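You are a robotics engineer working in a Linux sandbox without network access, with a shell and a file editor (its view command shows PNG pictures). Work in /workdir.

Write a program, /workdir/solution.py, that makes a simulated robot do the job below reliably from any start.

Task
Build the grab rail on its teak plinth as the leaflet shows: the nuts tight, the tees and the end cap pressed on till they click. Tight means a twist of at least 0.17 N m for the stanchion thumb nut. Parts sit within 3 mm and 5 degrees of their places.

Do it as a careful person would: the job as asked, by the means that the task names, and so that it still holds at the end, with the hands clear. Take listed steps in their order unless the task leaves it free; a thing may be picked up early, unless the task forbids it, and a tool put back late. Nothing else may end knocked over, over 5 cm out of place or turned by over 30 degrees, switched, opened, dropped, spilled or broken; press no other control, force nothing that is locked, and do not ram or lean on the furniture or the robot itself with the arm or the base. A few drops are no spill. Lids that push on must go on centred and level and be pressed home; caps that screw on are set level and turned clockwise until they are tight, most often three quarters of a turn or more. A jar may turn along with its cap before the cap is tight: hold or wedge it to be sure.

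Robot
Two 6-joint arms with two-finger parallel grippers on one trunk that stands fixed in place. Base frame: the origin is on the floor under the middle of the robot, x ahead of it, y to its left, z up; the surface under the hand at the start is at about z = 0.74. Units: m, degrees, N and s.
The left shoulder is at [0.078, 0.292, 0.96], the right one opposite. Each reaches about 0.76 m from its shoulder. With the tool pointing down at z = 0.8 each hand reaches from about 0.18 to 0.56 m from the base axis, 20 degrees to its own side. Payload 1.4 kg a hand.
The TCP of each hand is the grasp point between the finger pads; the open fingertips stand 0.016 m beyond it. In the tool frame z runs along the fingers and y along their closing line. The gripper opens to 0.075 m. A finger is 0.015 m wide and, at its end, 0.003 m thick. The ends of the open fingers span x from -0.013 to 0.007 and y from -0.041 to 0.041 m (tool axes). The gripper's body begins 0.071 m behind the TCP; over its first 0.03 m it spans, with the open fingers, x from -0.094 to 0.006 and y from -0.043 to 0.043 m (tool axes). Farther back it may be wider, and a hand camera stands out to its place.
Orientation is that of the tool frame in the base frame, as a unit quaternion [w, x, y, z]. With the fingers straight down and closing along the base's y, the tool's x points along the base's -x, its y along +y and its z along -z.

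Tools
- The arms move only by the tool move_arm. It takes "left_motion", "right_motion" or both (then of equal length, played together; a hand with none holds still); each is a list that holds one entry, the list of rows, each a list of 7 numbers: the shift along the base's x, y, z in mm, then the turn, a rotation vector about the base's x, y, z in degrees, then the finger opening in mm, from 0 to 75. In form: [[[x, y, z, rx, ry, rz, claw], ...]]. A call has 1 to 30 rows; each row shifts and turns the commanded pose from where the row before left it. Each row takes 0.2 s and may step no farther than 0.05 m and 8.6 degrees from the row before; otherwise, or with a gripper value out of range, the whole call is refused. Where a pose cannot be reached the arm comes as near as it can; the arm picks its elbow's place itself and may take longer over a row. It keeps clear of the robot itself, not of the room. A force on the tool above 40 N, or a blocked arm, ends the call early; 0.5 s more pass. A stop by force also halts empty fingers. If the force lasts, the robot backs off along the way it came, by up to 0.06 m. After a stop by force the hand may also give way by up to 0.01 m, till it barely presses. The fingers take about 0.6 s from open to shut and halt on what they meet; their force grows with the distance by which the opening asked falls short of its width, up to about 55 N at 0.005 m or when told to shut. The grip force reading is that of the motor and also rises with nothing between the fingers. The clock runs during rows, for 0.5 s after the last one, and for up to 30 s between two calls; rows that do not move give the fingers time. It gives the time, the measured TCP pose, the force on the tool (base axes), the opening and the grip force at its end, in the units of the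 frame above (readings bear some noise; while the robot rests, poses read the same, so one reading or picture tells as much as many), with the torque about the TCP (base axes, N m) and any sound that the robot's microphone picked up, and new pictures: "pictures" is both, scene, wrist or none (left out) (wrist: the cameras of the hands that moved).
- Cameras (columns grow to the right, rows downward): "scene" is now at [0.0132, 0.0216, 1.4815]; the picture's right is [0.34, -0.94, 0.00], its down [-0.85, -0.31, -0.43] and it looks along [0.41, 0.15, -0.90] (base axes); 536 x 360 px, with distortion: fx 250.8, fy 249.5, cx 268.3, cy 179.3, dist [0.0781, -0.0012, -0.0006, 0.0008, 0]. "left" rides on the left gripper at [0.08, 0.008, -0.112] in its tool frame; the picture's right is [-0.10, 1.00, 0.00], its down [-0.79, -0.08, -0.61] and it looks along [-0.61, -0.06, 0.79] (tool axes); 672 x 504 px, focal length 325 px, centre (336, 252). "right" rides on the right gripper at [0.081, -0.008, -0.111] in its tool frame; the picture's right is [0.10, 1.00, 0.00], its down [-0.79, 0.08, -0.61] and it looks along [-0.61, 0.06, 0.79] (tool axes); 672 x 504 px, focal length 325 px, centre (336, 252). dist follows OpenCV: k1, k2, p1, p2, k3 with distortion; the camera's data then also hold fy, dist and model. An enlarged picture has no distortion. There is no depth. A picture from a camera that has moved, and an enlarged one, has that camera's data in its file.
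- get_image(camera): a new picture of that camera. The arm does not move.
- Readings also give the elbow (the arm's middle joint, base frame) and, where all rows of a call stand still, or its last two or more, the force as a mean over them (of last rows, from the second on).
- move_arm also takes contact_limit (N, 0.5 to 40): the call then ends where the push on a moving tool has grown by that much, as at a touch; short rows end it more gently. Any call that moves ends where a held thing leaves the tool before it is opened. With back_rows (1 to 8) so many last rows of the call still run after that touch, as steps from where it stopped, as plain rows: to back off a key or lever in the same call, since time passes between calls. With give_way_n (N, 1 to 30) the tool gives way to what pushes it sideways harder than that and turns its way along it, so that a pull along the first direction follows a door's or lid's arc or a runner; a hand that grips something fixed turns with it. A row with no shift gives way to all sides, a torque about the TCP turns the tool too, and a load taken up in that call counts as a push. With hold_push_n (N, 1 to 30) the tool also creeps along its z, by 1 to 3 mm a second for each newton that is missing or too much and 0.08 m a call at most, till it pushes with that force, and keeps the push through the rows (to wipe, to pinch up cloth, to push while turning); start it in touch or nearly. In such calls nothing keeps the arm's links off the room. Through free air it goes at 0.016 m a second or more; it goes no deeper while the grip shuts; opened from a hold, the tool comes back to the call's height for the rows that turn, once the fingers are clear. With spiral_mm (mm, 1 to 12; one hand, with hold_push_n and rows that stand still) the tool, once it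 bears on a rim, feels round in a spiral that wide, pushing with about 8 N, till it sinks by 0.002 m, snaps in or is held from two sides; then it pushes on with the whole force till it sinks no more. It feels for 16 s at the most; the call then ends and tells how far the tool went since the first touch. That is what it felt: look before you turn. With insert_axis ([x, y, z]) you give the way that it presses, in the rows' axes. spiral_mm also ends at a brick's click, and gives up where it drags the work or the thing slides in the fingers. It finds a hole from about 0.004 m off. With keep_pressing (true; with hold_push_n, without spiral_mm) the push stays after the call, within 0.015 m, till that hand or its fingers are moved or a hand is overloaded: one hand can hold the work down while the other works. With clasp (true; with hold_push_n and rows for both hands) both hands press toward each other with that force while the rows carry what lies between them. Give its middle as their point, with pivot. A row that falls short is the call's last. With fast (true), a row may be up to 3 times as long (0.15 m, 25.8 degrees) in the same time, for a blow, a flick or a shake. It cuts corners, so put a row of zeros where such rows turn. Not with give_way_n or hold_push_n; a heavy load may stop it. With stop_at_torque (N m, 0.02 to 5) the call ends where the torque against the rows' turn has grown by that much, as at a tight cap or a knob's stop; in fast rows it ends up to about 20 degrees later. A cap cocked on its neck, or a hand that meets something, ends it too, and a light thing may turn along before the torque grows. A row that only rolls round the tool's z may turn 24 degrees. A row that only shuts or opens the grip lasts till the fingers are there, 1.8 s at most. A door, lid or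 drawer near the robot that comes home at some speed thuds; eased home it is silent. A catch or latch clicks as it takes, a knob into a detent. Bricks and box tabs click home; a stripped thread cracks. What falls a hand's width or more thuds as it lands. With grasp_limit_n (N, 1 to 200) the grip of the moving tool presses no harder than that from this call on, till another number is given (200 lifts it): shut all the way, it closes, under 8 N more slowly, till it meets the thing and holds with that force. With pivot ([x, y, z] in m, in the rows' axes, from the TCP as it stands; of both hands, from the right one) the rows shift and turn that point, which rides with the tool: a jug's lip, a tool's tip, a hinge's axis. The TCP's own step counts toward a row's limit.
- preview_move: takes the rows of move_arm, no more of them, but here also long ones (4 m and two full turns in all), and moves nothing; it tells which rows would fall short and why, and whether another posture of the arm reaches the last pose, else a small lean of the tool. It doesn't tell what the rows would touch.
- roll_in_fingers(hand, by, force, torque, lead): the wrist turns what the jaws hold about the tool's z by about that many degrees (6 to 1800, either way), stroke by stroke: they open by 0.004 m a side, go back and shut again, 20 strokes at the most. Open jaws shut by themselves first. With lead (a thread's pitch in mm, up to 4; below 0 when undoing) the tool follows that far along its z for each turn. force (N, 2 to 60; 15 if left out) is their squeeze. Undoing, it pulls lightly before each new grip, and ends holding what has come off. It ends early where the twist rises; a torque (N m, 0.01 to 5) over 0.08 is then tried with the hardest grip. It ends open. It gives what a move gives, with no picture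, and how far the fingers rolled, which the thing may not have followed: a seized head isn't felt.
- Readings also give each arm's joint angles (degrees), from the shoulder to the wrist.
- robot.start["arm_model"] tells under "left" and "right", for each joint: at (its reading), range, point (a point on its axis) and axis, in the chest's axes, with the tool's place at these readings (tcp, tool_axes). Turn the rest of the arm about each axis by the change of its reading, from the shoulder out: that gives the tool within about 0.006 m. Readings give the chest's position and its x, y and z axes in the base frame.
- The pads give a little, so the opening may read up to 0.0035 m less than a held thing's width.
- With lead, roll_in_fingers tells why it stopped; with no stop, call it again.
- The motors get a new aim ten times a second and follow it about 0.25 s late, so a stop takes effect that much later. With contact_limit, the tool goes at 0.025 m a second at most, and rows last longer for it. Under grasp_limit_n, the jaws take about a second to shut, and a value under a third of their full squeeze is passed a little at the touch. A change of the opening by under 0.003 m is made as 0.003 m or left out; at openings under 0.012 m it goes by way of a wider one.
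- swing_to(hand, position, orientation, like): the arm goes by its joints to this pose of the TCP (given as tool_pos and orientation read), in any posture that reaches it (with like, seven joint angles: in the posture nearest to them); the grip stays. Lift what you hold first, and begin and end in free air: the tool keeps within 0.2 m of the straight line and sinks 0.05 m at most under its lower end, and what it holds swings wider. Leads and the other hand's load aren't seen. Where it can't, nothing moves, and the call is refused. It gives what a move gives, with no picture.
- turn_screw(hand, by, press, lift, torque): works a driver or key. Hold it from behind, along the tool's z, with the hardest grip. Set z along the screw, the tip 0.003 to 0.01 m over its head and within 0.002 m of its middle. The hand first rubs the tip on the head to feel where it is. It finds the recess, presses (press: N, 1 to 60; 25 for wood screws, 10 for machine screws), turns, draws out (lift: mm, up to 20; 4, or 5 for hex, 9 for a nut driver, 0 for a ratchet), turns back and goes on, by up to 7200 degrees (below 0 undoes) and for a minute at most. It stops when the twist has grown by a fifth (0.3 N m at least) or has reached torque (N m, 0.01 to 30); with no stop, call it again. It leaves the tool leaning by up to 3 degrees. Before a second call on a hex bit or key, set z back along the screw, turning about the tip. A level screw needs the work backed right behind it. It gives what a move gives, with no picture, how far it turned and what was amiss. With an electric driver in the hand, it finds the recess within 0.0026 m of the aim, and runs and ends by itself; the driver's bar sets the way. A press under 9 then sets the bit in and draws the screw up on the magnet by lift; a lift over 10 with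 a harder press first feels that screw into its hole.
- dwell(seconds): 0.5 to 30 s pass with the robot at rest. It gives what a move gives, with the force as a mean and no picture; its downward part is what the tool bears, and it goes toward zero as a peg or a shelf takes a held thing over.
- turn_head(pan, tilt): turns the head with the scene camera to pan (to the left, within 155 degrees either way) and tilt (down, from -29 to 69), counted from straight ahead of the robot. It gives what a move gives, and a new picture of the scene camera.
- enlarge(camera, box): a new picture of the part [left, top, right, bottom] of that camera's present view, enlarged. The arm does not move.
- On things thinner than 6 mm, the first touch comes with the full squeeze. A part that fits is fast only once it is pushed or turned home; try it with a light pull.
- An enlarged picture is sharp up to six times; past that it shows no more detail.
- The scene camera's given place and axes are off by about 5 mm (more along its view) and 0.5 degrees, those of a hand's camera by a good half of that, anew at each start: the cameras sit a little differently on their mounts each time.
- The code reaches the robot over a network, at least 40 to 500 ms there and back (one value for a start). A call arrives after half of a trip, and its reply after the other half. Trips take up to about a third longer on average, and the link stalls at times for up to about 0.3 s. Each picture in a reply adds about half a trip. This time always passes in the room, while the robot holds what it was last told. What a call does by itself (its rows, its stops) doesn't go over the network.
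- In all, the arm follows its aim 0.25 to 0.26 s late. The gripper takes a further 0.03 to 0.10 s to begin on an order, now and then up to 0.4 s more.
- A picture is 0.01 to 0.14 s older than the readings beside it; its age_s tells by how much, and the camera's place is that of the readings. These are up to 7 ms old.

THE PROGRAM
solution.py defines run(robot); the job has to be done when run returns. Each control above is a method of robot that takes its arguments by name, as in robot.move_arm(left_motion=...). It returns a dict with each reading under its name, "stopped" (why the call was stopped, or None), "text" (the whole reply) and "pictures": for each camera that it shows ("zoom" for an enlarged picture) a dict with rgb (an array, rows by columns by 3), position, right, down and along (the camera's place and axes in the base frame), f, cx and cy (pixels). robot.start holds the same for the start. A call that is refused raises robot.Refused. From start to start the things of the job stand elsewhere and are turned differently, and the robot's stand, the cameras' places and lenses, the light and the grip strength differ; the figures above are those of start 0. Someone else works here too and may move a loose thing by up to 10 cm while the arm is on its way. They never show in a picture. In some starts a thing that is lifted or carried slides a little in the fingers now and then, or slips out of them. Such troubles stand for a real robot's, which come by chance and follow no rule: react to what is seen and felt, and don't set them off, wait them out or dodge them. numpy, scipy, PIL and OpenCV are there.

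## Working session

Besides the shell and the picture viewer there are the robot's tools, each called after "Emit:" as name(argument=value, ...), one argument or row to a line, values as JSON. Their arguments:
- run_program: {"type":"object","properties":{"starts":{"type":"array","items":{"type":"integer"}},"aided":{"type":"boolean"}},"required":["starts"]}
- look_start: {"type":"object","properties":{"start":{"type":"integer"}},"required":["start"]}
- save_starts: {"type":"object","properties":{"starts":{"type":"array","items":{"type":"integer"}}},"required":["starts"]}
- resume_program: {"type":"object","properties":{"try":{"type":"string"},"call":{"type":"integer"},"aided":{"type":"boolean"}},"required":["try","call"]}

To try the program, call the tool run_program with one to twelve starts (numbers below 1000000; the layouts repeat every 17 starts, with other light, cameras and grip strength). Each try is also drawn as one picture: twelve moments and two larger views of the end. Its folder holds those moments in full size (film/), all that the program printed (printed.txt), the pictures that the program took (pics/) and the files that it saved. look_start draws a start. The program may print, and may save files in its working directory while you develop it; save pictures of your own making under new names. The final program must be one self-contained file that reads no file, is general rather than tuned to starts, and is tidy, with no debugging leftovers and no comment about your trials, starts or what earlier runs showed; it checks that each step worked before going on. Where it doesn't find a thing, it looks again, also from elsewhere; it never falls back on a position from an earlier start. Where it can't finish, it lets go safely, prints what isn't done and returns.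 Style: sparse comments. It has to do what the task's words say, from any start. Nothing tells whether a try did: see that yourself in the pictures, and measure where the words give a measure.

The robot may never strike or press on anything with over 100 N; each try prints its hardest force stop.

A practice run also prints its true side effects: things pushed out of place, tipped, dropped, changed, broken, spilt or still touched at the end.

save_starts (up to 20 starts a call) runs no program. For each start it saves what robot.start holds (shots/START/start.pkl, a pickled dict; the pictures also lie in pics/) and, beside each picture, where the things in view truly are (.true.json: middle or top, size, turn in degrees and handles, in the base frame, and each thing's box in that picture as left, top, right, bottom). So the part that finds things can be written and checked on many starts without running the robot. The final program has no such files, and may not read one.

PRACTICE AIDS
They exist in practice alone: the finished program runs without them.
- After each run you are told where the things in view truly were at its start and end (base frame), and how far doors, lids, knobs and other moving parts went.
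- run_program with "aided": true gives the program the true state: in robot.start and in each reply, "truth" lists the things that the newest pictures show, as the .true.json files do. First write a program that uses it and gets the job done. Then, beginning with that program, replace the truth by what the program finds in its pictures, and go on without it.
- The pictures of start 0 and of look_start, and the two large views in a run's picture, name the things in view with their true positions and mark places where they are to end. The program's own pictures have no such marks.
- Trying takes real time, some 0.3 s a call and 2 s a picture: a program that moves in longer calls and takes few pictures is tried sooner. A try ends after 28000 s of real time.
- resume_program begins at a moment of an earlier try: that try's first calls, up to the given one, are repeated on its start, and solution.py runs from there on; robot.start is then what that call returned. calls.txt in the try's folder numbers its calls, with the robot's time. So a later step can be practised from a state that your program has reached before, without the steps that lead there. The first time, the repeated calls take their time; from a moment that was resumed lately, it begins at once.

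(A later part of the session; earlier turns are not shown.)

```bash
cd /workdir && cat src/k_rail.py src/m_run.py
```

```text
# The tube's place is given by the y (mm) of its head's shoulder on the plinth.
TUBE_LENGTH, TUBE_HOME, CAP_HOME, CAP_DEPTH = 260, 120, -123, 17
TUBE_AT_TEE, TUBE_IN_GRIP, TUBE_BEARS_GRIP, TUBE_AT_LAST_TEE, TUBE_THROUGH = (y + TUBE_LENGTH for y in (120, 60, -45, -80, -100))
GRIP_ENDS = box((0,), (-76, 76), (0,))
GRIP_SEARCH = [(0, 0), (0, 3.5), (0, -3.5), (3.5, 2), (-3.5, 2), (3.5, -2), (-3.5, -2), (0, 7), (0, -7)]


def on_rail(y):
    return shift(0, y * MM, RAIL_HEIGHT * MM)


class Rail(Stanchions):
    def tube_place(self):
        self.world.settle()
        return (inv(self.world.plinth.pose) @ self.world.one('tube').pose)[1, 3] / MM

    def in_line(self, arm, y):
        """The seat, in line with the tees and at that place, that is nearest to how a hand holds the tube or the grip."""
        R = (inv(self.world.plinth.pose) @ arm.tool() @ arm.load.grip)[:3, :3]
        return on_rail(y) @ pose(R=rot(np.cross(R[:, 1], EY) * np.sign(R[1, 1])) @ R)

    def tube_tool(self, y):
        """The pose of the left tool that holds the tube in the tees at that place."""
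        return moved(self.tool_for(self.left, self.in_line(self.left, y)), self.left.drift)

    def face_tee(self, slant):
        """Turns the right hand's camera on the left tee, looking about so many degrees from above."""
        world, eye, views = self.world, self.right, []
        for swing, pitch, y, distance in itertools.product(range(0, 81, 20), range(-30, 41, 10), (130, 90), (0.19, 0.23, 0.27)):
            R = turn(EZ, swing) @ pointing(EY, pitch)
            sight = R[:3, :3] @ eye.mount[:3, :3] @ (0, -0.35, 0.94)
            cost = abs(math.degrees(math.atan2(sight[0], -sight[2])) - slant) / 10 + 3 * abs(sight[1]) + 15 * distance + (130 - y) / 50
            views.append((cost, (world.plinth.pose @ on_rail(y))[:3, 3], pose(R=world.plinth.pose[:3, :3]) @ R, 0.37, distance))
        eye.claw, obstacles = 75, world.obstacles(eye)
        ahead = world.arm_shapes(self.left, self.left.solve(self.tube_tool(TUBE_AT_TEE + 10)), self.left.width)
        if not (self.take_view(eye, views, obstacles + ahead) or self.take_view(eye, views, obstacles)):
            raise Failed('no place from which to watch the tube')

    def watch_tube(self, arm):
        self.check_load(arm)
        view = self.look(self.right)
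        if not self.sight.plinth(self.right, view, learn=False):
            raise Missing('the plinth is not where it was')
        close = self.look(self.right, (self.world.plinth.pose @ on_rail(140))[:3, 3], 58 * MM)
        close.pose = view.pose
        if not self.sight.watched(arm, close):
            raise Missing('the tube is not in the fingers as it should be')

    def start_tube(self):
        """Puts the tube's tip into the left tee, while the right hand watches."""
        arm, seat = self.bring('tube', turns(on_rail(TUBE_AT_TEE), EY, range(-40, 41, 10)), EY, 28, (35, 42), [self.left])
        arm.drift = np.zeros(6)
        for _ in range(4):
            for slant in (55, 0, 55):
                self.face_tee(slant)
                self.watch_tube(arm)
            self.line_up(arm, seat, EY, 14, box((0,), (-TUBE_LENGTH, 40 - TUBE_LENGTH), (0,)), self.watch_tube)
            self.park(self.right)
            self.shove(TUBE_AT_TEE + 2)
            if self.shove(TUBE_AT_TEE - 13) > TUBE_AT_TEE - 7:
                self.wiggle(arm, self.tube_tool(TUBE_AT_TEE - 4), EY, 5 * MM)
            if self.shove(TUBE_AT_TEE - 18) < TUBE_AT_TEE - 9:
                return self.shove(TUBE_AT_TEE - 28)
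            self.glide(arm, self.tube_tool(TUBE_AT_TEE + 22), 5)
        raise Failed('the tube does not go into the left tee')

    def shove(self, y):
        """Pushes the tube on toward that place; gives the place that it got to."""
        self.advance(self.left, self.tube_tool(y))
        note('shove', '%.0f %.1f' % (y, self.tube_place()), gap(self.tube_tool(y), self.left.tool()) / UNITS, self.left.force, self.right.force)
        return self.tube_place()

    def bring_grip(self, take=True):
        seats = [seat for end in turns(on_rail(0), EZ, (0, 180)) for seat in turns(end, EY, range(-40, 41, 10))]
        return self.bring('grip', seats, EZ, 55, (33, 50), [self.right], take)

    def hold_grip(self):
        """Holds the leather grip between the tees."""
        arm, seat = self.bring_grip()
        self.measure(arm)
        self.line_up(arm, seat, EZ, 37, GRIP_ENDS, within=1.5 * MM)
        self.advance(arm, self.tool_for(arm, seat, (0, 0, 6)))
        self.measure(arm)
        self.steady_grip(0, 0)

    def grip_error(self, offset=(0, 0, 0)):
        """How far (mm) the ends of the grip in the right hand are from their places, shifted by an offset."""
        arm = self.right
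        self.measure(arm)
        error = (apply(inv(self.world.plinth.pose) @ arm.load.pose, GRIP_ENDS) - apply(self.in_line(arm, 0), GRIP_ENDS)) / MM - offset
        note('grip', offset, error.ravel(), arm.force)
        return np.abs(error).max()

    def steady_grip(self, x, z):
        """Holds the grip so many mm off the line of the tees, with the joints eased so that they do not creep on."""
        arm, seat = self.right, self.in_line(self.right, 0)
        for attempt in range(5):
            self.run_up(arm, self.tool_for(arm, seat, (x, 0, z)), -EZ, True)
            self.play({arm: arm.q[None]})
            if self.grip_error((x, 0, z)) < 1 + attempt ** 2 / 5:
                return
        raise Failed('the grip does not go between the tees')

    def enter_grip(self):
        """Pushes the tube's tip into the grip; where it meets the rim, the grip is held a little elsewhere."""
        for x, z in GRIP_SEARCH[1:] + GRIP_SEARCH[:1]:
            if self.feed(TUBE_IN_GRIP, tries=1):
                if self.grip_error() < 11:
                    return
                self.shove(TUBE_AT_TEE - 28)
            else:
                self.shove(self.tube_place() + 10)
            self.steady_grip(x, z)
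        raise Failed('the tube does not go into the grip')

    def stroke_end(self, tool, width, start):
        """How far the tube can be pushed from a place by a tool that has that pose in the tube's frame."""
        arm, world, tube = self.left, self.world, self.world.all('tube')
        places = np.r_[np.arange(start, TUBE_HOME, -8), TUBE_HOME]
        q = arm.solve(np.array([world.plinth.pose @ on_rail(y) @ tool for y in places]))
        good = arm.room(q) > 3
        for rows, alone in ((places > TUBE_THROUGH - 10, False), (places <= TUBE_THROUGH - 10, True)):
            if (rows & good).any():
                good[rows & good] = world.clearance(arm, q[rows & good], width, world.obstacles(arm, tube, alone), most=8 * MM) > 2.5 * MM
        return places[max(0, np.argmin(np.r_[good, False]) - 1)]

    def retake_tube(self):
        """Pinches the tube, which lies in the tees, where it can be pushed farthest; by its head if that gets it home."""
        arm, world, tube = self.left, self.world, self.world.one('tube')
        place, obstacles, options = self.tube_place(), world.obstacles(arm, [tube]), []
        for (y, width), side, pitch, roll in itertools.product(((9, 29), (12, 29), (-22, 22), (-45, 22), (-70, 22)), SIDES,
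                                                               range(-45, 46, 15), range(-30, 31, 15)):
            tool = shift(y=y * MM) @ turn(EY, roll) @ turn(EZ, side * 90) @ pointing(EY, pitch) @ shift(MM, 0, (-3 if y < 10 else -8) * MM)
            options.append(Grasp(tool, width, abs(pitch) / 30 + abs(roll) / 20 + (9 - y) / 5 * (y < 9) + (y > 9)))
        best, farthest = None, place - 15 if place > TUBE_HOME + 15 else math.inf
        for grasp in sorted(options, key=lambda grasp: grasp.cost):
            T = world.plinth.pose @ on_rail(place) @ grasp.tool
            q = arm.solve(np.array([T, drawn_back(T, 45 * MM)]))
            if arm.room(q).min() > 4 and world.clearance(arm, q, grasp.opening, obstacles, most=8 * MM).min() > 3 * MM:
                end = self.stroke_end(grasp.tool, grasp.width, place)
                if end < farthest - 10 or end == TUBE_HOME:
                    best, farthest = grasp, end
                if end == TUBE_HOME:
                    break
        if not best:
            raise Failed('no way to push the tube on')
        note('retake', best.tool[:3, 3] / MM, best.tool[:3, 2], best.tool[:3, 0], farthest)
        arm.claw = best.opening
        self.travel(arm, arm.solve(drawn_back(world.plinth.pose @ on_rail(place) @ best.tool, 45 * MM)))
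        self.sight.plinth(arm, self.look(arm))
        if not self.sight.in_tees(self.look(arm, tube.pose[:3, 3], 50 * MM), tube):
            raise Missing('the tube is not where it was')
        T = tube.pose @ best.tool
        self.run_up(arm, drawn_back(T, 25 * MM), T[:3, 2])
        self.run_up(arm, drawn_back(T, 25 * MM), T[:3, 2], again=True)
        self.advance(arm, T)
        self.set_claw(arm, 0)
        if abs(arm.width + 1 - best.width) > 4:
            raise Missing('the fingers did not close on the tube')
        arm.load, tube.grip, tube.seat = tube, inv(arm.tool()) @ tube.pose, None
        tube.grip[1, 3] = inv(best.tool)[1, 3]
        arm.lag, arm.drift, arm.busy = np.zeros(6), np.zeros(6), True
        self.balance_tube()
        if place > TUBE_AT_LAST_TEE:
            self.shove(self.shove(self.tube_place()))
        return farthest

    def leave_tube(self):
        """Lets go of the tube; while most of it is outside, it tips in the left tee."""
        tube, place = self.left.load, self.tube_place()
        self.advance(self.left, self.tube_tool(place))
        self.release(self.left)
        self.left.busy = False
        tube.seat = on_rail(100) @ turn(EX, -np.interp(place, (235, 275, 320), (0, 1.5, 4.5))) @ shift(y=(place - 100) * MM)
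        self.withdraw(self.left)

    def balance_tube(self):
        """Has the left hand bear so much that the tube does not tip in the left tee."""
        arm, place = self.left, self.tube_place()
        moment = arm.load.kind.weight * (place - 212) - 45 * (self.right.load is None)
        arm.weight = moment / (place + inv(arm.load.grip)[1, 3] / MM - 100) if place > TUBE_AT_LAST_TEE - 10 else 0.0
        arm.weight_at = np.zeros(3)

    def give_way(self, y):
        """Moves the line of the push to where the tees have drawn the hand, for a tube that is held askew jams."""
        arm, aim, way = self.left, self.tube_tool(y), self.world.plinth.pose[:3, 1]
        J = arm.jacobian(arm.q, aim[:3, 3])
        error, bend = gap(aim, arm.tool()), J @ (J[:3].T @ way / STIFFNESS)
        error -= bend * (error[:3] @ way) / (bend[:3] @ way)
        most = np.array([6, 0, 6, 2, 0, 2]) * UNITS
        arm.drift = np.clip(arm.drift + 0.7 * error, -most, most)

    def free_grip(self):
        if self.right.load:
            self.right.busy = False
            self.let_go(self.right, on_rail(0))
            self.park(self.right)

    def feed(self, goal, tries=7):
        """Pushes the tube on in short steps, waggling it where it snags; False if it does not get there."""
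        snags, aim = [], self.tube_place()
        while (place := self.tube_place()) > goal + 3:
            hard = aim < place - 9
            aim = max(aim - 11, place - 18, goal - max(0, place - aim))
            self.balance_tube()
            reached = self.shove(aim)
            if reached < TUBE_IN_GRIP + 4 and abs(reached - TUBE_AT_LAST_TEE) > 9:
                self.give_way(aim)
            if hard and reached > place - 2:
                snags, aim = [snag for snag in snags if snag < place + 12] + [place], place - 4
                if len(snags) == tries:
                    return False
                self.shove(place + 2)
                if place < TUBE_BEARS_GRIP:
                    self.free_grip()
                    self.balance_tube()
                if self.right.load and len(snags) % 2:
                    self.wiggle(self.right, self.tool_for(self.right, self.in_line(self.right, 0)), EY, 3 * MM)
                else:
                    tee = self.world.plinth.pose @ on_rail(100)
                    self.wiggle(self.left, self.tube_tool(place), tee[:3, 1], (2.5 + 0.6 * len(snags)) * DEG, tee[:3, 3], 2.5 + len(snags) / 2)
        return True

    def thread_tube(self):
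        """Pushes the tube through the left tee, the grip and the right tee, till its head is home."""
        left, right = self.arms
        if self.world.one('tube').seat is None:
            self.bring_grip(take=False)
            self.start_tube()
            left.busy = True
            try:
                self.attempt(self.hold_grip, tries=3)
                self.enter_grip()
            except Exception:
                left.busy = False
                if self.holds(left):
                    self.regain_step(left)
                    self.glide(left, self.tube_tool(TUBE_AT_TEE + 5), 5)
                raise
            right.busy = True
        while True:
            if left.load:
                tool = inv(self.world.plinth.pose @ on_rail(self.tube_place())) @ self.tube_tool(self.tube_place())
                end = self.stroke_end(tool, left.width, self.tube_place())
            else:
                end = self.retake_tube()
            through = self.feed(max(end, TUBE_THROUGH))
            if through and end <= TUBE_THROUGH:
                self.free_grip()
                through = self.feed(max(end, TUBE_HOME + 8))
            if not through:
                raise Failed('the tube does not go through')
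            if end == TUBE_HOME:
                return self.seat_tube()
            self.leave_tube()

    def seat_tube(self):
        """Pushes on till the head stops at the left tee, and takes that for its place."""
        for y in (TUBE_HOME - 4, TUBE_HOME - 14):
            self.shove(y)
        error = self.tube_place() - TUBE_HOME
        if abs(error) > 8:
            raise Failed('the tube does not go home')
        self.left.load.grip = self.left.load.grip @ shift(y=-error * MM)
        self.shove(TUBE_HOME - 4)

    def back_tube(self):
        """Has the left hand hold the tube's head against the left tee."""
        if not self.left.load:
            self.park(self.right)
            self.retake_tube()
            self.seat_tube()

    def set_cap(self):
        """Presses the cap on while the left hand backs the tube's head."""
        if any(thing.name == 'cap' for thing in self.world.mounted()):
            return
        seats = turns(on_rail(CAP_HOME) @ turn(EX, 90), EZ, range(0, 360, 10))
        if not self.left.load:
            self.bring('cap', seats, -EY, CAP_DEPTH + 20, (62, 62), [self.right], False)
        self.back_tube()
        arm, seat = self.bring('cap', seats, -EY, CAP_DEPTH + 20, (62, 62), [self.right])
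        self.enter(arm, seat, -EY, CAP_DEPTH, 6, np.zeros((1, 3)))
        self.advance(arm, self.tool_for(arm, seat, (0, -4, 0)), 2.5)
        way = self.world.plinth.pose[:3, 1]
        if not self.press({arm: self.tool_for(arm, seat, (0, -2, 0)), self.left: self.tube_tool(TUBE_HOME)}, {arm: 42 * way, self.left: -44 * way}):
            raise Failed('the cap does not click')
        self.let_go(arm, seat)

    def inspect(self):
        """A close view of the rail from the head, placed by the plinth."""
        self.park(self.right)
        region = apply(self.world.plinth.pose, box((-80, 80), (-160, 160), (0, 130)))
        view = scene_views(self.robot, 5, [region])[1][0]
        if not self.sight.plinth(None, view, learn=False):
            raise Missing('the plinth is not where it was')
        return view

    def centre_grip(self):
        """Slides the grip along the tube to the middle between the tees."""
        world, arm, grip = self.world, self.right, self.world.one('grip')
        for tries in range(6):
            offset = self.sight.grip_offset(self.inspect())
            if offset is None:
                raise Missing('the grip is not to be seen between the tees')
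            if abs(offset) < 0.7 + 0.15 * tries:
                return
            self.back_tube()
            move = self.moves(grip, grip.pose, [(grip.pose, 0)], [arm], lift=10 * MM * EZ)
            if not move:
                raise Failed('the grip is out of reach')
            arm.claw = move.grasp.opening
            self.travel(arm, arm.solve(drawn_back(grip.pose @ move.grasp.tool, 45 * MM)))
            self.measure(arm)
            T, way = grip.pose @ move.grasp.tool, -np.sign(offset) * world.plinth.pose[:3, 1]
            self.glide(arm, T, 8)
            for again in (False, True):
                self.run_up(arm, T, way, again)
            self.set_claw(arm, 0, grip.kind.squeeze)
            goal = shift(*(abs(offset) * MM * way)) @ arm.tool()
            for _ in range(4):
                self.advance(arm, goal, 1)
                note('nudge', gap(arm.tool(), goal)[:3] / MM, arm.force)
                if gap(arm.tool(), goal)[:3] @ way < 0.4 * MM:
                    break
            self.set_claw(arm, move.grasp.opening)
            self.withdraw(arm)
        raise Failed('the grip does not stay in the middle')

    def finish(self):
        """Centres the grip, takes both hands away and looks at the result."""
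        self.centre_grip()
        if self.left.load:
            self.leave_tube()
        self.park(self.left)
        view, tube = self.inspect(), self.world.one('tube')
        tube.seat = on_rail(TUBE_HOME)
        offset, cap = self.sight.grip_offset(view), self.sight.seated(view, self.world.one('cap'), box((0,), (0, 3, -3), (0,)) / MM)
        note('RESULT', offset, cap is not None and cap[:3, 3] / MM)
        if offset is None or abs(offset) > 1.6:
            raise Failed('the grip has slid off the middle')
        if cap is None or abs(cap[1, 3] / MM - CAP_HOME) > 2:
            self.back_tube()
            raise Failed('the tube and its cap are not home')

    def recover(self):
        left = self.left
        if left.busy and not self.holds(left):
            self.world.one('tube').seat = on_rail(self.tube_place()) if self.tube_place() < TUBE_IN_GRIP + 8 else None
            left.busy = False
        if left.busy and self.tube_place() < TUBE_IN_GRIP + 8:
            if not left.in_step:
                self.regain_step(left)
            self.leave_tube()
        super().recover()


# ---------------------------------------------------------------- the whole job

class Job(Rail):
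    def steps(self):
        sides = {1: 'left', -1: 'right'}
        return ([('finding the parts', self.begin), ('making room', self.make_room)]
                + [(f'the {sides[side]} {name}', self.lay, name, side) for name in ('pad', 'stanchion') for side in SIDES]
                + [(f'nut {k + 1}', self.fasten, stud) for k, stud in enumerate(box((50, -50), (100, -100), (0,))[[0, 2, 1, 3]])]
                + [(f'the {sides[side]} tee', self.set_tee, side) for side in SIDES]
                + [('the grip and the tube', self.thread_tube), ('the end cap', self.set_cap), ('centring the grip', self.finish)])

    def begin(self):
        self.survey()
        for arm in self.arms:
            self.calibrate(arm)
        self.world.skew = (self.world.plinth.middle - self.plinth_from_head) * (1, 1, 0)
        self.survey()

    def give_up(self):
        """Lays down what the hands hold and takes them away."""
        for step, *what in [(self.free_grip,)] * self.right.busy + [(self.recover,)] * 2 + [(self.park, arm) for arm in self.arms]:
            try:
                step(*what)
            except Exception as trouble:
                print('While letting go:', trouble)

    def build(self, first=0):
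        steps = self.steps()
        for k, (name, *step) in enumerate(steps[first:], first):
            try:
                self.attempt(*step)
            except Exception as trouble:
                print(f'Stopped at {name}: {trouble}. Not done:', ', '.join(step[0] for step in steps[k:]))
                return self.give_up()
            checkpoint(self, k + 1)
        print('The grab rail is built.')


def run(robot):
    job = Job(robot)
    job.wake()
    job.build()
```

```bash
cd /workdir && cat src/f_survey.py src/c_vision.py
```

```text
# ---------------------------------------------------------------- seeing with the head

AREA = np.array([[0.14, -0.53], [0.92, 0.55]])
TILES = [box(x, y, (TABLE / MM,)) for x in ((130, 450), (440, 930)) for y in ((-540, -170), (-190, 200), (180, 560))]
# For each sort: how many there are, its colour, the width of its stoutest part (mm) and the least area that shows (mm2).
LOOKS = {'pad': (2, 'dark', 33, 1500), 'stanchion': (2, 'grey', 23, 1800), 'tube': (1, 'grey', 13, 2600), 'grip': (1, 'warm', 23, 2000),
         'nut': (4, 'gold', 11, 150), 'tee': (2, 'grey', 13, 600), 'cap': (1, 'dark', 17, 400)}


def disc(size):
    return cv2.getStructuringElement(cv2.MORPH_ELLIPSE, (size, size))


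def blobs(mask, close, open_, least):
    """The patches of a mask as lists of pixels, largest first."""
    mask = cv2.morphologyEx(mask.astype(np.uint8), cv2.MORPH_CLOSE, disc(close))
    _, labels, stats, _ = cv2.connectedComponentsWithStats(cv2.morphologyEx(mask, cv2.MORPH_OPEN, disc(open_)))
    return [np.nonzero(labels == k) for k in 1 + np.argsort(-stats[1:, 4]) if stats[k, 4] >= least]


def scene_views(robot, pan, regions):
    """The scene camera's whole picture, and enlarged ones that show these sets of points."""
    whole, views = View(robot.turn_head(pan=pan, tilt=58)['pictures']['scene']), []
    for points in regions:
        uv = np.clip(whole.project(apply(inv(whole.pose), points)), 0, whole.size)
        views.append(View(robot.enlarge(camera='scene', box=[*map(int, uv.min(0)), *map(math.ceil, uv.max(0))])['pictures']['zoom']))
    return whole, views


class Survey:
    """Finds the table, the things on it and what else is in the way, in pictures of the scene camera."""

    def __init__(self, whole, views, world):
        for view in views:
            uv = np.stack(np.meshgrid(np.arange(0, view.size[0], 8), np.arange(0, view.size[1], 8)), -1)
            view.rgb *= np.median((whole.sample((uv - view.centre) / view.f * whole.f + whole.centre) + 3) / (view.sample(uv) + 3), (0, 1))
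        self.true_up(views)
        self.top = top = overhead(views, *AREA, TABLE + 10 * MM)
        self.eye, self.things, self.world = top.pose[:3, 3], [], world
        self.hidden = [(ROBOT_PLATE, FLAT, 3 * MM)] + [(shape, T, 5 * MM) for arm in world.arms for shape, T, _ in world.arm_shapes(arm, arm.q, arm.claw)]
        self.hidden += [(arm.load.shape, arm.load.pose, 5 * MM) for arm in world.arms if arm.load]
        self.open = top.valid.copy()
        for shape, T, _ in self.hidden:
            self.open &= ~self.cover(shape, T, 4 if shape is ROBOT_PLATE else 8)
        self.sort_colours()
        self.corner = self.find_corner()
        x, y = np.moveaxis(top.places[..., :2] - self.corner, -1, 0)
        self.open &= (x > -12 * MM) & (y < 12 * MM) & (x < 0.69)
        self.find_plinth(world.mounted())
        self.find_leaflet()
        self.find_parts('tube')
        self.find_parts('grip')
        self.find_rest()
        for name in ('pad', 'stanchion', 'nut', 'tee', 'cap'):
            self.find_parts(name)
        self.open &= (x > 12 * MM) & (y < -12 * MM)
        self.clutter = [self.prism(patch) for patch in blobs(self.open & ~self.colour['table'], 9, 13, 500) if self.has_edges(patch)]

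    @staticmethod
    def true_up(views):
        """Turns the camera so that the dark plate of the robot itself shows where it is."""
        front, half, height = ROBOT_PLATE.high
        top = overhead(views, (front - 0.025, -half - 0.025), (front + 0.02, half + 0.025), height)
        grey = np.log(cv2.GaussianBlur(top.rgb, (0, 0), 1).mean(-1) + 20)
        ahead = np.median([np.diff(np.median(band, 0))[5:].argmax() + 5.5 - 25 for band in np.array_split(grey[130:-130], 9)])
        sides = [np.diff(np.median(strip[:45, 3:12], 1)).argmin() + 0.5 - 25 for strip in (grey, grey[::-1])]
        eye, edge = top.pose[:3, 3], np.array([front, 0, height])
        seen = edge + np.array([ahead, (sides[1] - sides[0]) / 2 if abs(sum(sides)) < 12 else 0, 0]) * MM - eye
        for view in views:
            view.pose[:3, :3] = rot(np.cross(seen, edge - eye) / norm(seen) ** 2) @ view.pose[:3, :3]

    def cover(self, shape, T, grow=3):
        """The pixels that a shape covers, grown by so many."""
        mask = np.zeros(self.top.valid.shape, np.uint8)
        for solid in shape.solids:
            uv = self.top.project(apply(inv(self.top.pose) @ T, solid.points))
            hull = cv2.convexHull(np.clip(uv, -5000, 5000).round().astype(np.int32))
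            cv2.fillConvexPoly(mask, hull, 1)
            cv2.polylines(mask, [hull], True, 1, 2 * grow + 1)
        return mask > 0

    def sort_colours(self):
        """Colours are judged against that of the green table top."""
        red, green, blue = np.moveaxis(np.log(cv2.GaussianBlur(self.top.rgb, (0, 0), 1.2) + 8), -1, 0)
        tint = np.stack([red - green, blue - green, green])
        pallor = (tint[0] + np.maximum(tint[1], np.median(tint[1]) - 0.15))
        low, high = np.percentile(pallor[self.open], (6, 22))
        u, v, w = tint - np.median(tint[:, self.open & (pallor > low) & (pallor < high)], 1)[:, None, None]
        grey = (u + v > 0.11) & (u > 0.03) & (u < 0.27) & (v > -0.02) & (v < 0.24)
        gold = (v < -0.2 - 0.6 * u) & (u > 0.05)
        gold |= (cv2.dilate(cv2.erode(np.uint8(gold), disc(3)), disc(41)) > 0) & (u > 0.05) & (u < 0.25) & (v < 0.12) & (w > 0.1)
        self.colour = dict(table=np.hypot(u, v) < 0.075, grey=grey, dark=grey & (w < -0.5), white=grey & (w > -0.1), gold=gold,
                           warm=(u > 0.35) & ~gold, wood=(u > 0.23) & ~gold)

    def find_corner(self):
        """The table's near left corner; where the robot hides the near edge, the far one tells."""
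        table = cv2.erode(np.uint8(self.colour['table'] & self.open), disc(5))
        if table.sum() < 50000:
            raise Missing('the table is not to be seen')
        near, far = self.on_level((0, np.flatnonzero(table.sum(0) > 120)[[0, -1]]), TABLE)[:, 0] + (3 * MM, 2 * MM)
        left = self.on_level((np.flatnonzero(table.sum(1) > 120)[:1], 0), TABLE)[0, 1] + 2 * MM
        return np.array([near if near > 0.205 or far > 0.9 else far - 0.715, left])

    def on_level(self, pixels, height):
        rays = self.top.places[pixels] - self.eye
        return self.eye + rays * (height - self.eye[2]) / rays[:, 2:]

    def match(self, shape, poses, reach):
        """The best of these poses of a shape, slid and fitted to the picture, with the share of its outline that shows."""
        blockers = self.hidden + [(thing.shape, thing.pose, -0.5 * MM) for thing in self.things]
        fits = []
        for _, T in slide(self.top, shape, poses, reach, blockers)[:3]:
            frame = level_frame(T, shape)
            fit = Fit(self.top, frame, [(shape, inv(frame) @ T)], spread(4, 4, 0.01, 6), (5, 3, 2, 1.5), blockers)
            ray = fit.pose[:3, 3] - self.eye
            fits.append((fit.share, shift(*ray * (frame - fit.pose)[2, 3] / ray[2]) @ fit.pose @ inv(frame) @ T))
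        return max(fits, key=lambda item: item[0])

    def shoulder(self, T):
        """How much the tube's look changes along it where the shoulder of its head would be."""
        uv = self.top.project(apply(inv(self.top.pose) @ T, box(np.arange(-14, 15), (-5, -3.5, 3.5, 5), (0,))))
        return np.abs(np.einsum('ijk,j', np.log(self.top.sample(uv.reshape(-1, 4, 2)) + 8), (-1, -1, 1, 1))).mean()

    def keep(self, name, T):
        if name == 'tube' and T[2, 3] < TABLE + 0.06:
            note('   part', 'head', [self.shoulder(X) for X in (T, turned(T, TUBE, 180))])
            T = max(T, turned(T, TUBE, 180), key=lambda T: self.shoulder(T) * (1 + 0.15 * T[1, 1]))
        self.things.append(Thing(name, T))
        self.open &= ~self.cover(KINDS[name].shape, T, 7 if name == 'leaflet' else 3)

    def find_plinth(self, mounted):
        patches = blobs(self.colour['warm'] & self.open, 7, 45, 4000)
        for patch in sorted(patches, key=lambda patch: patch[1].mean())[:2]:
            middle = self.on_level(patch, TABLE + PLINTH_TOP * MM).mean(0)
            share, T = self.match(assembled([(PLINTH, FLAT)] + [(thing.shape, thing.seat) for thing in mounted]),
                                  [pose((*middle[:2], TABLE)) @ turn(EZ, a) for a in range(-40, 41, 2)], 55 * MM)
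            note('   part', 'plinth', [share])
            if share > 0.3:
                self.keep('plinth', T)
                for thing in mounted:
                    self.keep(thing.name, T @ thing.seat)
                    self.things[-1].seat = thing.seat
                # Things may also lie on the plinth.
                free = self.cover(Shape([Solid(box((-68, 68), (-136, 136), (22, 23)))]), T, 0) & (~self.colour['wood'] | self.colour['gold'])
                for shape, seat in [(Shape(PLINTH.solids[1:]), FLAT), (ROBOT_PLATE, inv(T))] + [(thing.shape, thing.seat) for thing in mounted]:
                    free &= ~self.cover(shape, T @ seat, 4)
                self.open |= free
                return
        raise Missing('the plinth is not to be seen')

    def find_leaflet(self):
        for patch in blobs(self.colour['white'] & self.open, 25, 31, 20000)[:1]:
            P = self.on_level(patch, TABLE)
            corner = P[np.argmin(P[:, 0] - 0.6 * P[:, 1])]
            share, T = self.match(LEAFLET, [pose(corner) @ turn(EZ, a) @ shift(0.096, -0.21) for a in np.arange(-21, 22, 1.5)], 30 * MM)
            if share > 0.4:
                self.keep('leaflet', T)

    def find_rest(self):
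        wood = self.colour['wood'] & self.open
        cradled = [thing for thing in self.things if thing.name in ('tube', 'grip') and 20 * MM < thing.pose[2, 3] - TABLE < 32 * MM]
        for thing in cradled:
            wood |= self.cover(thing.shape, thing.pose)
        for patch in blobs(wood, 21, 45, 5000)[:1]:
            share, T = self.match(REST, [pose(self.on_level(patch, TABLE).mean(0)) @ turn(EZ, a) for a in range(-40, 41, 2)], 35 * MM)
            across = [apply(inv(T), thing.middle)[0] for thing in cradled]
            if share > 0.35:
                self.keep('rest', T @ shift(np.mean([x - np.sign(x) * 29 * MM for x in across if 14 * MM < abs(x) < 44 * MM] or 0)))

    def support(self, name, patch):
        """The height of what a thing lies on: the plinth, the wooden rest or the table."""
        x, y, _ = np.abs(apply(inv(self.things[0].pose), self.on_level(patch, TABLE + 30 * MM).mean(0)))
        if x < 72 * MM and y < 140 * MM:
            return TABLE + PLINTH_TOP * MM
        beside = np.zeros(self.open.shape, np.uint8)
        beside[patch] = 1
        beside = (cv2.dilate(beside, disc(25)) > beside) & self.open
        if name in ('tube', 'grip') and self.colour['wood'][beside].mean() > 0.2:
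            return TABLE + (11.5 if name == 'tube' else 13) * MM
        return TABLE

    def find_parts(self, name):
        kind, (count, colour, width, least) = KINDS[name], LOOKS[name]
        for again in (False, True):
            found, width = [], 13 if again and name == 'stanchion' else width
            if sum(thing.name == name for thing in self.things) < count:
                for patch in blobs(self.colour[colour] & self.open, 9 if colour == 'grey' else 5, width, least)[:10]:
                    found += self.try_patch(kind, patch)
            if found: note('   part', name, sorted(round(f[0], 2) for f in found)[::-1])
            found = [T for score, T in sorted(found, key=lambda item: -item[0]) if score > 0.25]
            for T in found:
                same = [thing for thing in self.things if thing.name == name]
                if len(same) < count and all(norm(thing.middle - apply(T, kind.shape.middle)) > 22 * MM for thing in same):
                    self.keep(name, T)

    def try_patch(self, kind, patch):
        """Scores and poses of a thing that may account for a patch, one for each way it can lie."""
        shape, P = kind.shape, self.on_level(patch, TABLE + 15 * MM)
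        extent = np.linalg.norm(P - P.mean(0), axis=1).max()
        if not 0.4 * shape.radius < extent < 2.5 * shape.radius + 40 * MM or P[:, 1].mean() < self.corner[1] - 0.9:
            return []
        floor, step, groups, found = self.support(kind.name, patch), min(12, 4 * MM / shape.radius / DEG), [], []
        reach = min(60 * MM, 8 * MM + max(0.35 * shape.radius, extent - 0.6 * shape.radius))
        mask, lengthwise = self.colour[LOOKS[kind.name][1]] & self.open, np.linalg.svd(P - P.mean(0), full_matrices=False)[2][0]
        for rest, period in kind.usual if kind.name == 'nut' else self.world.ways(kind):
            height = apply(rest, shape.middle)[2]
            poses = laid(shape, rest, self.on_level(patch, floor + height).mean(0) - height * EZ, np.arange(0, period + 1e-6, step))
            groups += [[T for T in poses if side * T[:3, 1] @ lengthwise > 0.98] for side in SIDES] if shape is TUBE else [poses]
        for poses in groups:
            share, T = self.match(PALE_NUT if shape is NUT else shape, poses, reach)
            filled = self.filled(shape, T, mask) * (self.filled(TUBE_HEAD, T, mask) if shape is TUBE else 1)
            found.append((share * filled * (1 - mask[self.cover(shape, T, 7) & ~self.cover(shape, T, 2)].mean()) ** 2, T))
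        return found

    def filled(self, shape, T, mask):
        inside = self.cover(shape, T, 0) & ~self.cover(ROBOT_PLATE, FLAT)
        return (mask[inside].sum() + (~self.colour['table'] & self.open)[inside].sum()) / (2 * inside.sum() + 1)

    def has_edges(self, patch):
        """Glare on the table has none."""
        mask = np.zeros(self.open.shape, np.uint8)
        mask[patch] = 1
        border = (mask > cv2.erode(mask, disc(3))) & (cv2.erode(np.uint8(self.open), disc(13)) > 0)
        slope = np.hypot(*np.gradient(np.log(cv2.GaussianBlur(self.top.rgb, (0, 0), 1.2) + 8), axis=(0, 1))).max(-1)
        return not border.any() or np.median(cv2.dilate(np.float32(slope * self.open), disc(11))[border]) > 0.035

    def prism(self, patch):
        """An unknown thing as an obstacle; one that is large and white is taken for a tall card."""
        P = self.on_level(patch, TABLE + 15 * MM)[:, :2]
        hull = cv2.convexHull(P.astype(np.float32))[:, 0]
        tall = self.colour['white'][patch].sum() > 5000 and P[:, 0].max() > self.corner[0] + 0.45
        return Shape([Solid([(*point, TABLE + z) for point in cv2.approxPolyDP(hull, 2 * MM, True)[:, 0] for z in (0, 0.27 if tall else 0.04)])])


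# ---------------------------------------------------------------- pictures

class View:
    """A picture without distortion, and its camera's pose."""

    def __init__(self, picture):
        self.rgb = np.asarray(picture['rgb'], np.float32)
        self.f, self.centre = picture['f'], np.array([picture['cx'], picture['cy']], float)
        axes = np.array([picture['right'], picture['down'], picture['along']], float).T
        self.pose = pose(picture['position'], Rotation.from_matrix(axes).as_matrix())
        self.size = np.array(self.rgb.shape[1::-1])

    def project(self, P):
        return P[..., :2] / np.maximum(P[..., 2:], 1e-3) * self.f + self.centre

    def inside(self, uv, margin):
        return np.all((uv >= margin) & (uv <= self.size - 1 - margin), axis=-1)

    def sample(self, uv):
        uv = uv.astype(np.float32)
        return cv2.remap(self.rgb, uv[..., 0], uv[..., 1], cv2.INTER_LINEAR, borderMode=cv2.BORDER_REPLICATE)


def overhead(views, low, high, height):
    """What cameras in one place see of a level plane, as one picture from above with a pixel per mm."""
    x, y = np.meshgrid(np.arange(low[0], high[0], MM), np.arange(high[1], low[1], -MM))
    P = np.stack([x, y, np.full(x.shape, height)], -1)
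    rgb, best = np.zeros(P.shape, np.float32), np.full(x.shape, -np.inf)
    for view in views:
        uv = view.project(apply(inv(view.pose), P))
        inset = np.minimum(uv, view.size - 1 - uv).min(-1)
        rgb[inset > best] = view.sample(uv)[inset > best]
        best = np.maximum(best, inset)
    eye = views[0].pose[:3, 3]
    top = View(dict(rgb=rgb, position=eye, right=EX, down=-EY, along=-EZ, f=(eye[2] - height) / MM,
                    cx=(eye[0] - low[0]) / MM, cy=(high[1] - eye[1]) / MM))
    top.places, top.valid = P, best > 0
    return top


def may_hide(front, front_radius, back, back_radius):
    along = np.clip(front @ back / (back @ back), 0, 1)
    return norm(front - along * back) < front_radius + along * back_radius + 5 * MM


def outline(shape, T, view, blockers, spacing):
    """Visible edge points of a shape posed at T in the camera: places, image normals, looks."""
    eye = inv(T)[:3, 3]
    chains = []
    for solid in shape.solids:
        P = apply(T, solid.points)
        if solid.look and P[:, 2].min() > 5 * MM:
            hull = cv2.convexHull(view.project(P).astype(np.float32), returnPoints=False)[:, 0]
            chains.append((solid.points[hull], solid.look, solid))
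    for points, normal, look in shape.rims:
        if normal @ (eye - points[0]) > 0.25 * norm(eye - points[0]) and apply(T, points)[:, 2].min() > 5 * MM:
            chains.append((points, look, None))
    sight = apply(T, shape.middle)
    blockers = [(other, B, margin) for other, B, margin in blockers if may_hide(apply(B, other.middle), other.radius, sight, shape.radius)]
    places, normals, looks = [np.zeros((0, 3))], [np.zeros((0, 2))], []
    for points, look, owner in chains:
        points = np.vstack([points, points[:1]])
        P = apply(T, points)
        uv = view.project(P)
        step = np.diff(uv, axis=0)
        length = np.hypot(*step.T) + 1e-9
        run = np.r_[0, np.cumsum(length)]
        at = np.arange(spacing / 2, run[-1], min(spacing, run[-1] / 24))
        i = np.searchsorted(run, at) - 1
        s = (at - run[i]) / length[i]
        s = s / P[i + 1, 2] / (s / P[i + 1, 2] + (1 - s) / P[i, 2])
        place = points[i] + s[:, None] * (points[i + 1] - points[i])
        side = np.sign(np.sum(uv[:-1, 0] * uv[1:, 1] - uv[1:, 0] * uv[:-1, 1]))
        normal = side * np.c_[step[i, 1], -step[i, 0]] / length[i, None]
        seen = view.inside(view.project(apply(T, place)), 3)
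        place, normal = place[seen], normal[seen]
        seen = np.ones(len(place), bool)
        for other in shape.solids:
            if other is not owner:
                seen &= ~other.hides(eye, place, 0.3 * MM if owner else min(0, other.distance(points).max()) - 0.3 * MM)
        for other, B, margin in blockers:
            to_other = inv(B) @ T
            for solid in other.solids:
                seen &= ~solid.hides(apply(to_other, eye), apply(to_other, place), margin)
        places.append(place[seen])
        normals.append(normal[seen])
        looks += [look] * int(seen.sum())
    return np.vstack(places), np.vstack(normals), np.array(looks)


def edge_strength(colours, step, look):
    """How much a step in colour, from inside outward, looks like an edge with this look."""
    red, green, blue = np.moveaxis(step / (colours + 12), -1, 0)
    if look == 'warm':
        return 1.6 * (green - red)
    if look == 'gold':
        return blue - 0.6 * red - 0.4 * green
    if look == 'stud':
        return red - blue
    if look == 'dark':
        return step[..., 1] / 90
    return np.sqrt(np.mean(step ** 2, -1) / (0.5 * colours.mean(-1) + 80) ** 2 + 4 * (red - green) ** 2)


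def search(top, shape, poses, reach, blockers=()):
    """Slides a shape's outline over an overhead picture; gives (score, shifted pose) for each pose."""
    reach, play = round(reach / MM), 2 + 2 * (shape.radius > 0.1)
    colours = cv2.GaussianBlur(top.rgb, (0, 0), 0.8)
    dy, dx = np.gradient(colours, axis=(0, 1))
    to_camera = inv(top.pose)
    blockers = [(other, to_camera @ B, margin) for other, B, margin in blockers]

    @functools.cache
    def response(look, direction):
        c, s = math.cos(direction * math.pi / 8), math.sin(direction * math.pi / 8)
        strength = edge_strength(colours, c * dx + s * dy, look) - 0.8 * np.abs(edge_strength(colours, c * dy - s * dx, look))
        strength = np.tanh(np.maximum(strength, 0) / 0.05).astype(np.float32) * top.valid
        return np.pad(cv2.blur(cv2.dilate(strength, np.ones((play, play))), (2, 2), anchor=(0, 0)), reach)

    found = []
    for T in poses:
        P, normals, looks = outline(shape, to_camera @ T, top, blockers, 3 + shape.radius / (25 * MM))
        uv = np.round(top.project(apply(to_camera @ T, P))).astype(int)
        directions = np.round(np.arctan2(normals[:, 1], normals[:, 0]) * 8 / math.pi).astype(int)
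        score = np.zeros((2 * reach + 1,) * 2, np.float32)
        for (u, v), look, direction in zip(uv, looks, directions):
            score += response(look, direction % (8 if look == 'any' else 16))[v:v + 2 * reach + 1, u:u + 2 * reach + 1]
        v, u = np.unravel_index(score.argmax(), score.shape)
        found.append((score[v, u] / (len(uv) + 5), shift((u - reach) * MM, (reach - v) * MM) @ T))
    return sorted(found, key=lambda item: -item[0])


def slide(view, shape, poses, reach, blockers):
    middle = apply(poses[0], shape.middle)
    half = 1.3 * shape.radius + reach + 8 * MM
    return search(overhead([view], middle - half, middle + half, middle[2]), shape, poses, reach, blockers)


def find_edges(view, uv, normals, looks, reach):
    """Distance along each normal to the best edge within reach, and its weight."""
    pitch = max(1.0, reach / 14)
    along = np.arange(-math.ceil(reach / pitch) - 3, math.ceil(reach / pitch) + 4) * pitch
    lines = uv[:, None] + along[None, :, None] * normals[:, None]
    across = normals[:, None, ::-1] * (1, -1) * pitch
    colours = sum(view.sample(lines + k * across) for k in (-2, -1, 0, 1, 2)) / 5
    colours = cv2.GaussianBlur(colours, (5, 1), 0.8)
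    strength = np.zeros(colours.shape[:2])
    for look in set(looks):
        strength[looks == look] = edge_strength(colours[looks == look], np.gradient(colours[looks == look], axis=1), look)
    middle = strength[:, 1:-1]
    peak = (middle >= strength[:, :-2]) & (middle > strength[:, 2:]) & (np.abs(along[1:-1]) <= reach + 0.5)
    score = np.where(peak, np.sqrt(np.maximum(middle, 0)), 0) * np.exp(-0.5 * (along[1:-1] / reach) ** 2)
    best, rows = score.argmax(1) + 1, np.arange(len(uv))
    a, b, c = (strength[rows, best + k] for k in (-1, 0, 1))
    offset = along[best] + pitch * np.clip(0.5 * (a - c) / np.minimum(a - 2 * b + c, -1e-9), -0.5, 0.5)
    return offset, np.clip(b / 0.04 - 0.25, 0, 1) * (score.max(1) > 0)


class Fit:
    """Shifts and turns a frame, within given spreads, until its shapes' outlines lie on a picture's edges.

    parts: (shape, pose in the frame). blockers: (shape, pose, margin) of what may hide them."""

    def __init__(self, view, frame, parts, spread, reaches, blockers=()):
        self.view, self.first, self.parts, self.spread = view, inv(view.pose) @ frame, parts, np.asarray(spread, float)
        self.blockers = [(shape, inv(view.pose) @ T, margin) for shape, T, margin in blockers]
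        self.x = np.zeros(6)
        for reach in reaches:
            self.match(reach * MM)
            self.solve()
        self.seen = self.first @ twist(self.x)
        self.pose = view.pose @ self.seen

    def match(self, reach):
        frame, found = self.first @ twist(self.x), []
        for k, (shape, T) in enumerate(self.parts):
            others = [(other, frame @ B, -0.5 * MM) for i, (other, B) in enumerate(self.parts) if i != k]
            P, normals, looks = outline(shape, frame @ T, self.view, self.blockers + others, 3 + shape.radius / (35 * MM))
            found.append((apply(T, P), normals, looks))
        self.points, self.normals, looks = (np.concatenate(item) for item in zip(*found))
        self.target, self.weight, self.scale = np.zeros(0), np.zeros(0), 1.0
        if len(looks):
            seen = apply(frame, self.points)
            pixels = max(2.2, reach * self.view.f / np.median(seen[:, 2]))
            uv = self.view.project(seen)
            offset, self.weight = find_edges(self.view, uv, self.normals, looks, pixels)
            self.target, self.scale = np.sum(uv * self.normals, 1) + offset, max(0.6, pixels / 4)

    def errors(self, x):
        return np.sum(self.view.project(apply(self.first @ twist(x), self.points)) * self.normals, 1) - self.target

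    def solve(self):
        error = self.errors(self.x)
        J = np.array([(self.errors(self.x + d) - error) / 1e-3 for d in np.diag(self.spread * 1e-3)]).T
        step = np.zeros(6)
        for loose in (3, 2, 1.4, 1, 1, 1):
            # Neighbouring edge points err together, so each counts as a part of one measurement.
            w = 0.25 * self.weight / (1 + ((error + J @ step) / (self.scale * loose)) ** 2) ** 2 / self.scale ** 2
            H = J.T @ (J * w[:, None]) + np.eye(6)
            step = -np.linalg.solve(H, J.T @ (w * error) + self.x / self.spread)
        self.x = self.x + step * self.spread
        self.covariance = np.linalg.inv(H) * np.outer(self.spread, self.spread)
        self.count = float(np.sum(self.weight * (np.abs(error + J @ step) < 2 * self.scale)))
        self.share = self.count / (len(error) + 5)
```

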